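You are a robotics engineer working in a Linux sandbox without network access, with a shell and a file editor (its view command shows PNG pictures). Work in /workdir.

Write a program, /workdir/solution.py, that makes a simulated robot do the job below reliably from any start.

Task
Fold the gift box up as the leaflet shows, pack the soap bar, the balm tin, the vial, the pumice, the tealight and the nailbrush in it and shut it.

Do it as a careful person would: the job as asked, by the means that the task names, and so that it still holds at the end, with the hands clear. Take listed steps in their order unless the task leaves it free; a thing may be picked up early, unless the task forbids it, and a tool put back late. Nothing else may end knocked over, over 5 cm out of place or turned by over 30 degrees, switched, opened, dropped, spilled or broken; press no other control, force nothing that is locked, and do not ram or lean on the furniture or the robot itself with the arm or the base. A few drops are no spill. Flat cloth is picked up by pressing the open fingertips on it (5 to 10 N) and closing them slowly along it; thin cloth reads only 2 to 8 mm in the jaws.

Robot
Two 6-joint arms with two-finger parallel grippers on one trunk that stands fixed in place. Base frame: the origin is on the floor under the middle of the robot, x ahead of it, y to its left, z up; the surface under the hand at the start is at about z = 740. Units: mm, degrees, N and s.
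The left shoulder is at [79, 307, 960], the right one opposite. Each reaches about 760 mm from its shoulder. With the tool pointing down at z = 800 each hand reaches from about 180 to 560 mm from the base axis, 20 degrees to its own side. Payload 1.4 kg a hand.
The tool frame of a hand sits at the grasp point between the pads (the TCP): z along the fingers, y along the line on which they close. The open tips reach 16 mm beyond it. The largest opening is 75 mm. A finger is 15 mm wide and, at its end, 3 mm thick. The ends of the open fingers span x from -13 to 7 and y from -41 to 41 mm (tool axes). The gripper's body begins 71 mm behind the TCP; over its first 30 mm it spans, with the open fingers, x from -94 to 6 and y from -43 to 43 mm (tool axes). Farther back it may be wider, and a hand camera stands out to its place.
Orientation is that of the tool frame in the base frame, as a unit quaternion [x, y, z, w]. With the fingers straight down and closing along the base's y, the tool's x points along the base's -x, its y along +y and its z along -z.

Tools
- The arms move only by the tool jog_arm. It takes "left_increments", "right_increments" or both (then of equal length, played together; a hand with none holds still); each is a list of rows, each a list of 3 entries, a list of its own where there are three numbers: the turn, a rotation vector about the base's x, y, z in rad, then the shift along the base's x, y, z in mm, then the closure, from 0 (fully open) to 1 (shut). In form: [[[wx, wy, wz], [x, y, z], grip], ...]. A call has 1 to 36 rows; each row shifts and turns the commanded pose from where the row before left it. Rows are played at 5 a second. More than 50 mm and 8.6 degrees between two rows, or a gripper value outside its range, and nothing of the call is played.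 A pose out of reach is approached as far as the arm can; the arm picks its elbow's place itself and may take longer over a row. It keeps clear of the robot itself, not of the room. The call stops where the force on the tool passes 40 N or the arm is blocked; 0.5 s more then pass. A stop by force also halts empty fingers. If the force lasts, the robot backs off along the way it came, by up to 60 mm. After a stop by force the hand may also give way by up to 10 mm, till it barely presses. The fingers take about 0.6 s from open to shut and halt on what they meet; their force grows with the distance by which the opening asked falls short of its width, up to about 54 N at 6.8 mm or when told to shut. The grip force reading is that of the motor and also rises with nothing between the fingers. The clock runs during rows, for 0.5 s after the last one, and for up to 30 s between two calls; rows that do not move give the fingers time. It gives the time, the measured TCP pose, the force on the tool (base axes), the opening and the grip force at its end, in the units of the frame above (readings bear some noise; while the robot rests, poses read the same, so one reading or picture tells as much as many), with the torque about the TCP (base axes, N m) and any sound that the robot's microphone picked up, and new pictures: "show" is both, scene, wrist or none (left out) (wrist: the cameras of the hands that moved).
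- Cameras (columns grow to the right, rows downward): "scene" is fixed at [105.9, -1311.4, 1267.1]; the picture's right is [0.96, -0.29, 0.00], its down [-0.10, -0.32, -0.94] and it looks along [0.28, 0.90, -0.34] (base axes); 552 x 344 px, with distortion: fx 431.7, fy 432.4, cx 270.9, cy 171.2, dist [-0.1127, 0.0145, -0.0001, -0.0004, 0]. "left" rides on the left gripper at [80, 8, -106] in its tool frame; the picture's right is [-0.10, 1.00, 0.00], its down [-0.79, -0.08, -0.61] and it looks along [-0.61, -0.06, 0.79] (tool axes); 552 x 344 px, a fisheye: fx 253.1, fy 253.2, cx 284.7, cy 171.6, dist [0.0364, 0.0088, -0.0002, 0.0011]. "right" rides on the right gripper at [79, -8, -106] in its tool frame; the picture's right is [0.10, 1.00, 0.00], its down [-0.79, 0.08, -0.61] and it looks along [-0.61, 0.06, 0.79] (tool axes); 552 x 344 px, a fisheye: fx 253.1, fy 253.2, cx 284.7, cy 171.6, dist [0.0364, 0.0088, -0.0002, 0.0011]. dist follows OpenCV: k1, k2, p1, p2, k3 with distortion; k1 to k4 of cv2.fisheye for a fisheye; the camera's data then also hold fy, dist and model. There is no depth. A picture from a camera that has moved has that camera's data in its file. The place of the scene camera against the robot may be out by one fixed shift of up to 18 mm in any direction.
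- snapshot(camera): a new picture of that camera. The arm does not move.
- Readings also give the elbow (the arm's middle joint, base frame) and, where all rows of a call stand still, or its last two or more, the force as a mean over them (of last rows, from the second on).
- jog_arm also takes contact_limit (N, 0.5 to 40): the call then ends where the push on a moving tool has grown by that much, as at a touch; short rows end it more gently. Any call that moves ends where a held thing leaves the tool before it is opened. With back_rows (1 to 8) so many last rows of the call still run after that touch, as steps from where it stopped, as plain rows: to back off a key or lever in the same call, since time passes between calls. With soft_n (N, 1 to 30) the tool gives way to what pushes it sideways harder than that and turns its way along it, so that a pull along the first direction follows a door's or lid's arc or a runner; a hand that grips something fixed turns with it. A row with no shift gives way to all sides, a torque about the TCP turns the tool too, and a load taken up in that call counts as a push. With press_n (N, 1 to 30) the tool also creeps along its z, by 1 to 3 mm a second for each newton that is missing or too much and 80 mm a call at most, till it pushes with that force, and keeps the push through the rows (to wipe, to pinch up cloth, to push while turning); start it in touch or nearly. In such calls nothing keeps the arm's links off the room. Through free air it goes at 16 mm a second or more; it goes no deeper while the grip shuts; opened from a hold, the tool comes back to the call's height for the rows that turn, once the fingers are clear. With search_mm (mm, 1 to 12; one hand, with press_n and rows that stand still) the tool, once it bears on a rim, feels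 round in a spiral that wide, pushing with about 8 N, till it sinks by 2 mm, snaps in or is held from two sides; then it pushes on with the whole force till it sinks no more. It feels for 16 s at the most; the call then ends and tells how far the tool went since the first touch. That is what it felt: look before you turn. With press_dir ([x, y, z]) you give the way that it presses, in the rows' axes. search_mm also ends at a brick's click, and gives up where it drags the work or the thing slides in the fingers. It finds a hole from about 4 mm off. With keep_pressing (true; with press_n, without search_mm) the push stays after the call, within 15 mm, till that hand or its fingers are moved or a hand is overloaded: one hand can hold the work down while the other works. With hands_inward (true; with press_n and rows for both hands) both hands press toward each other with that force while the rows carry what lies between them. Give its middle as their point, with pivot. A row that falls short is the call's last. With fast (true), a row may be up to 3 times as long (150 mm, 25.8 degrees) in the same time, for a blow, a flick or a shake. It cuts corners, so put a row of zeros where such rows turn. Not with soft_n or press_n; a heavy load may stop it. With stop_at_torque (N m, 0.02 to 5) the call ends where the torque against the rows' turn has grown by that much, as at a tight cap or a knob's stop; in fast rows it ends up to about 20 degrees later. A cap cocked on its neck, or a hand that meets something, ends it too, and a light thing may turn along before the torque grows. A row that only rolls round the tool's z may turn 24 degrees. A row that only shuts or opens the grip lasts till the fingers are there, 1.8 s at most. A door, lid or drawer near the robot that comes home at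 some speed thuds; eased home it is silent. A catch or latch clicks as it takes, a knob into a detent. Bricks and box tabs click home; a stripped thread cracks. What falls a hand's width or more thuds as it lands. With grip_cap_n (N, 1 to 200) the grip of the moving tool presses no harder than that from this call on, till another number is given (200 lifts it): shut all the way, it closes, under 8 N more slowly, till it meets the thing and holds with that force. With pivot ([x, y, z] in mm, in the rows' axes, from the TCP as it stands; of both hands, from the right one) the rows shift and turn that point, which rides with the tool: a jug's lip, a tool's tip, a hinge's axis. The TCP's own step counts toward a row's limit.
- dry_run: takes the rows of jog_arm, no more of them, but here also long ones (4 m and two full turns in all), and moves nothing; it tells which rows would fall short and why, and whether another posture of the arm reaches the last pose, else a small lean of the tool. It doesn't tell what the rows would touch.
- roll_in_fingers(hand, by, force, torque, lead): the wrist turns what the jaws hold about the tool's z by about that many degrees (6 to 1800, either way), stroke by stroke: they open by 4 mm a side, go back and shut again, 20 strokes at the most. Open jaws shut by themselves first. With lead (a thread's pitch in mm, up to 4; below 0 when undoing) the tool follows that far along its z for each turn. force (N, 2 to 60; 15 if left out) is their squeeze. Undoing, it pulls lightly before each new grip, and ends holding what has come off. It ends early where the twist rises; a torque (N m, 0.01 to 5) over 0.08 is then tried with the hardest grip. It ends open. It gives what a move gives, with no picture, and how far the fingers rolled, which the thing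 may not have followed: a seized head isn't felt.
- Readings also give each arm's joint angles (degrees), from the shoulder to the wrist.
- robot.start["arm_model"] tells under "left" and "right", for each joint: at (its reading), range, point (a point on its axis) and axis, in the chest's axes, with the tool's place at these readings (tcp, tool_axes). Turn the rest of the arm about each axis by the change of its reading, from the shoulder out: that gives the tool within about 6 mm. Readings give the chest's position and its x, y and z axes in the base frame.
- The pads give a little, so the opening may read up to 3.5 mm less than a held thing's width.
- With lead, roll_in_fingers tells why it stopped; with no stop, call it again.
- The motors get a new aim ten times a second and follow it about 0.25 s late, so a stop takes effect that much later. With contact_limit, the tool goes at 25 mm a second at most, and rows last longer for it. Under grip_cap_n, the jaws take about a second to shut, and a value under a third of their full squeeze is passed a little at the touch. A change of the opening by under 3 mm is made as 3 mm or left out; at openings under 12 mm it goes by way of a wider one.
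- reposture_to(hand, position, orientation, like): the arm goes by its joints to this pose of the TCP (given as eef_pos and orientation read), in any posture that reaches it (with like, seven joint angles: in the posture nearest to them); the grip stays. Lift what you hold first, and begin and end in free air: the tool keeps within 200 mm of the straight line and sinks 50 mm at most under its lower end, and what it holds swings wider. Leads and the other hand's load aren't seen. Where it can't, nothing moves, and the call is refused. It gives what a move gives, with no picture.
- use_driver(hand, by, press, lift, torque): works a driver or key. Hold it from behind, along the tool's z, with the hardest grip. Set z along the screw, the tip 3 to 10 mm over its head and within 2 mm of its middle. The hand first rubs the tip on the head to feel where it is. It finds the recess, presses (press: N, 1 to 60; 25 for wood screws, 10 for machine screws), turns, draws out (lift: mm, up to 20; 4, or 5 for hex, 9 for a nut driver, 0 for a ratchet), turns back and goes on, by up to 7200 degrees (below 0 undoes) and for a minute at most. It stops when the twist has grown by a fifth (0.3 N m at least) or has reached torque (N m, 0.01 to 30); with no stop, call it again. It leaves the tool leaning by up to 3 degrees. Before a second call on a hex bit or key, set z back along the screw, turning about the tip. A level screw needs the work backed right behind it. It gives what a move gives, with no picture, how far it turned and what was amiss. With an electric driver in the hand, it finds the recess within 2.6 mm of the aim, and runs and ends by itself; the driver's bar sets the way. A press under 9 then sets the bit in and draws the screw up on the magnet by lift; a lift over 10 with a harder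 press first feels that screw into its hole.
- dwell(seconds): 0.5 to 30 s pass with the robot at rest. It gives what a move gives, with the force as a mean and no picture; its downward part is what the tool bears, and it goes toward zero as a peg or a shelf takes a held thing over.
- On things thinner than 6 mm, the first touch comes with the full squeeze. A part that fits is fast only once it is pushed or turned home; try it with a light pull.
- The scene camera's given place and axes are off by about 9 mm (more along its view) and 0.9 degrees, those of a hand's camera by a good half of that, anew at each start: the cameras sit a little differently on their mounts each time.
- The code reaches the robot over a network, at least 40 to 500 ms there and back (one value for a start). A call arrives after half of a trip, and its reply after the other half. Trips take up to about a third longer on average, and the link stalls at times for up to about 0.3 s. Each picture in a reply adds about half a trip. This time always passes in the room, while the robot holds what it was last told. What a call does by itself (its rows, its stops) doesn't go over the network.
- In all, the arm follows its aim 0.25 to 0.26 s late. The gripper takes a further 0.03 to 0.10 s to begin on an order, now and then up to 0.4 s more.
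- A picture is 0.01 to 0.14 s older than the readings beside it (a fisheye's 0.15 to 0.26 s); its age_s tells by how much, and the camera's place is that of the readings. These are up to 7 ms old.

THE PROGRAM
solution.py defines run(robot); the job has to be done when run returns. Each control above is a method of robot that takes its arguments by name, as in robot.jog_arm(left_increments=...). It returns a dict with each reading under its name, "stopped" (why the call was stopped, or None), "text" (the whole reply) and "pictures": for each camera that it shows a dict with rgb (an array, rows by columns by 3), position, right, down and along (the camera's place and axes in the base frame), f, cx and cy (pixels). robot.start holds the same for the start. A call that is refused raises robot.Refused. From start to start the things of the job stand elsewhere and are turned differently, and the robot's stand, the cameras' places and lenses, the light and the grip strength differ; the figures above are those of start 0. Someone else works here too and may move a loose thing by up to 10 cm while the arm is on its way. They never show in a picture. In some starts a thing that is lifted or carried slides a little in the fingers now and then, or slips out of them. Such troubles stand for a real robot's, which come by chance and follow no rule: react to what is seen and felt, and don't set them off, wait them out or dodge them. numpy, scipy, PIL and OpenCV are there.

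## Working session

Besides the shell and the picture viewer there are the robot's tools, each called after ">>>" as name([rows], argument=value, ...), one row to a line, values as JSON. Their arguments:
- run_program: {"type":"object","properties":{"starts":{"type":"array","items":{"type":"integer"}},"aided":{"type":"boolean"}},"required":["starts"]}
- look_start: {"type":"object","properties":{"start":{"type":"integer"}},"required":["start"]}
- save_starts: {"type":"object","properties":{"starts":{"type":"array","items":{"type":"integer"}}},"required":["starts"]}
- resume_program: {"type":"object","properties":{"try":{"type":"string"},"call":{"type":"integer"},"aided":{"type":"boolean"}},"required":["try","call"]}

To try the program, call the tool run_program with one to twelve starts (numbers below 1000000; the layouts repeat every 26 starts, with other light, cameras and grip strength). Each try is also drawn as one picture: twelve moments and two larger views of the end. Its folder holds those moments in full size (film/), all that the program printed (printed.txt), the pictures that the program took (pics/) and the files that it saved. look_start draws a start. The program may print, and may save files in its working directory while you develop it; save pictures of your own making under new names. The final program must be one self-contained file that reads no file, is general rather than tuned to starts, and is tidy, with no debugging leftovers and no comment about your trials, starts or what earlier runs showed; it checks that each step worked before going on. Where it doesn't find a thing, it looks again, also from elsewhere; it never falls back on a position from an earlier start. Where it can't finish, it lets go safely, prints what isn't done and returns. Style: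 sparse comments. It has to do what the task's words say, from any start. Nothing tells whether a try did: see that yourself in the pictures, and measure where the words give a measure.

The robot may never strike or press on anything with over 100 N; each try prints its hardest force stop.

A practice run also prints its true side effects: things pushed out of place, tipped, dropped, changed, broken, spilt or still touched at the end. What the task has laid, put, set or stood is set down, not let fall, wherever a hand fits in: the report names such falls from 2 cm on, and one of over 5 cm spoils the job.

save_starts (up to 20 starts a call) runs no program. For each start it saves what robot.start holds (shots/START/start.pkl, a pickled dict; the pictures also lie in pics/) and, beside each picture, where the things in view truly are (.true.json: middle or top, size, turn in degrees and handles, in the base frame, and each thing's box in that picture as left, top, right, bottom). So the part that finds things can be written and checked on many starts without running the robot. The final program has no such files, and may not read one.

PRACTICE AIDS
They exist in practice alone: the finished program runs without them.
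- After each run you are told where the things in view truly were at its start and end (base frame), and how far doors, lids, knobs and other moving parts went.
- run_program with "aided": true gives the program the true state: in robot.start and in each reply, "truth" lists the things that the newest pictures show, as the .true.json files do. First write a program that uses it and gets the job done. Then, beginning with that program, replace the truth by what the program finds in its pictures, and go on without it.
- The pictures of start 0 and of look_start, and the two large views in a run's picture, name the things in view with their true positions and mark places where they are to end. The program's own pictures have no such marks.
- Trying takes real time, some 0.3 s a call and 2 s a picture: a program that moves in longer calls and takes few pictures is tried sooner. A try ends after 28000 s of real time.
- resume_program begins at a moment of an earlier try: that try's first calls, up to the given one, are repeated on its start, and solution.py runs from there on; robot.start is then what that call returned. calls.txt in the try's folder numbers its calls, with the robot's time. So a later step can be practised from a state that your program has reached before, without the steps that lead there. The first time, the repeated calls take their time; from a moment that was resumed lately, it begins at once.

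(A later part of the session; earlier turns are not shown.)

View /workdir/tmp/slip3.png

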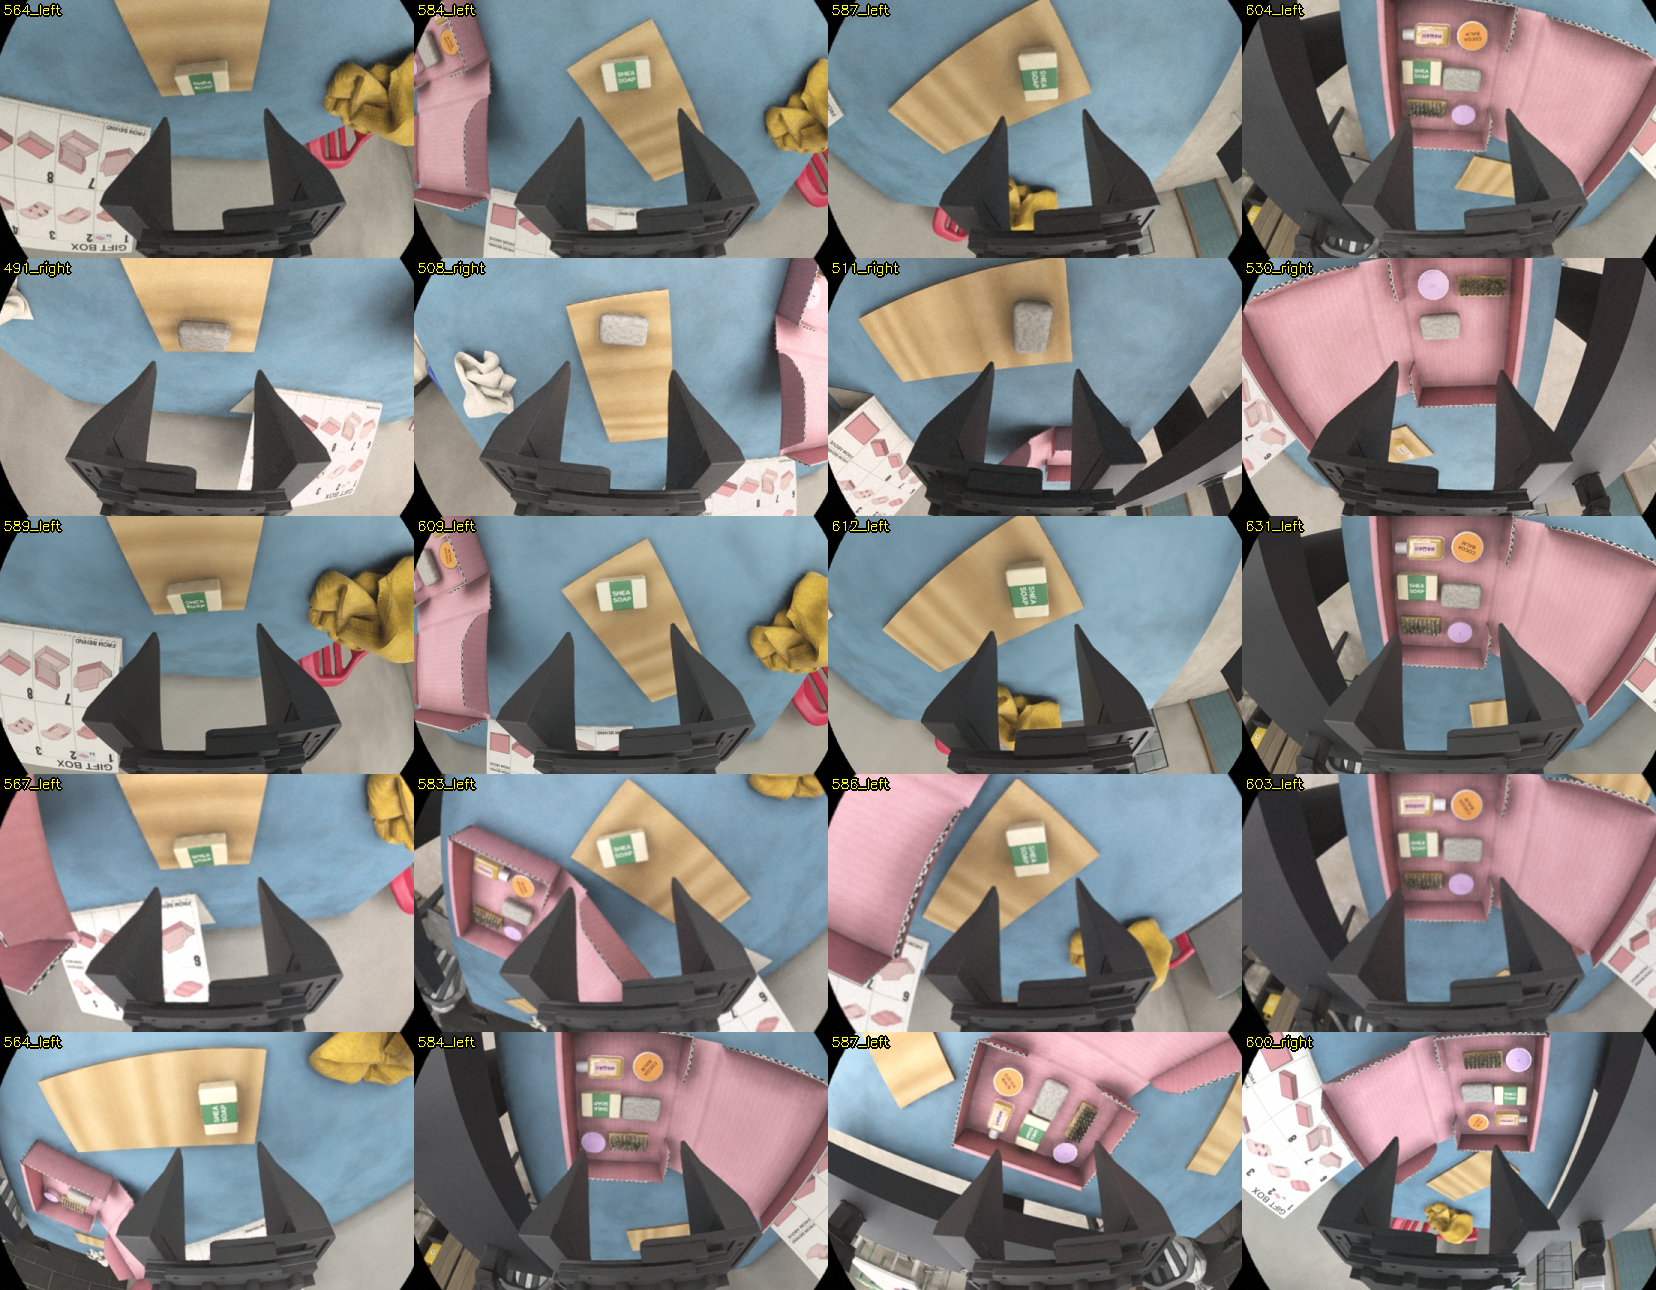

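```bash
cd /workdir && cmp solution.py runs/089_start428/solution.py && cmp solution.py runs/088_start391/solution.py && echo identical; grep -nE "open\(|np\.load|imread|imwrite|pickle|truth" solution.py
```

```text
identical
```

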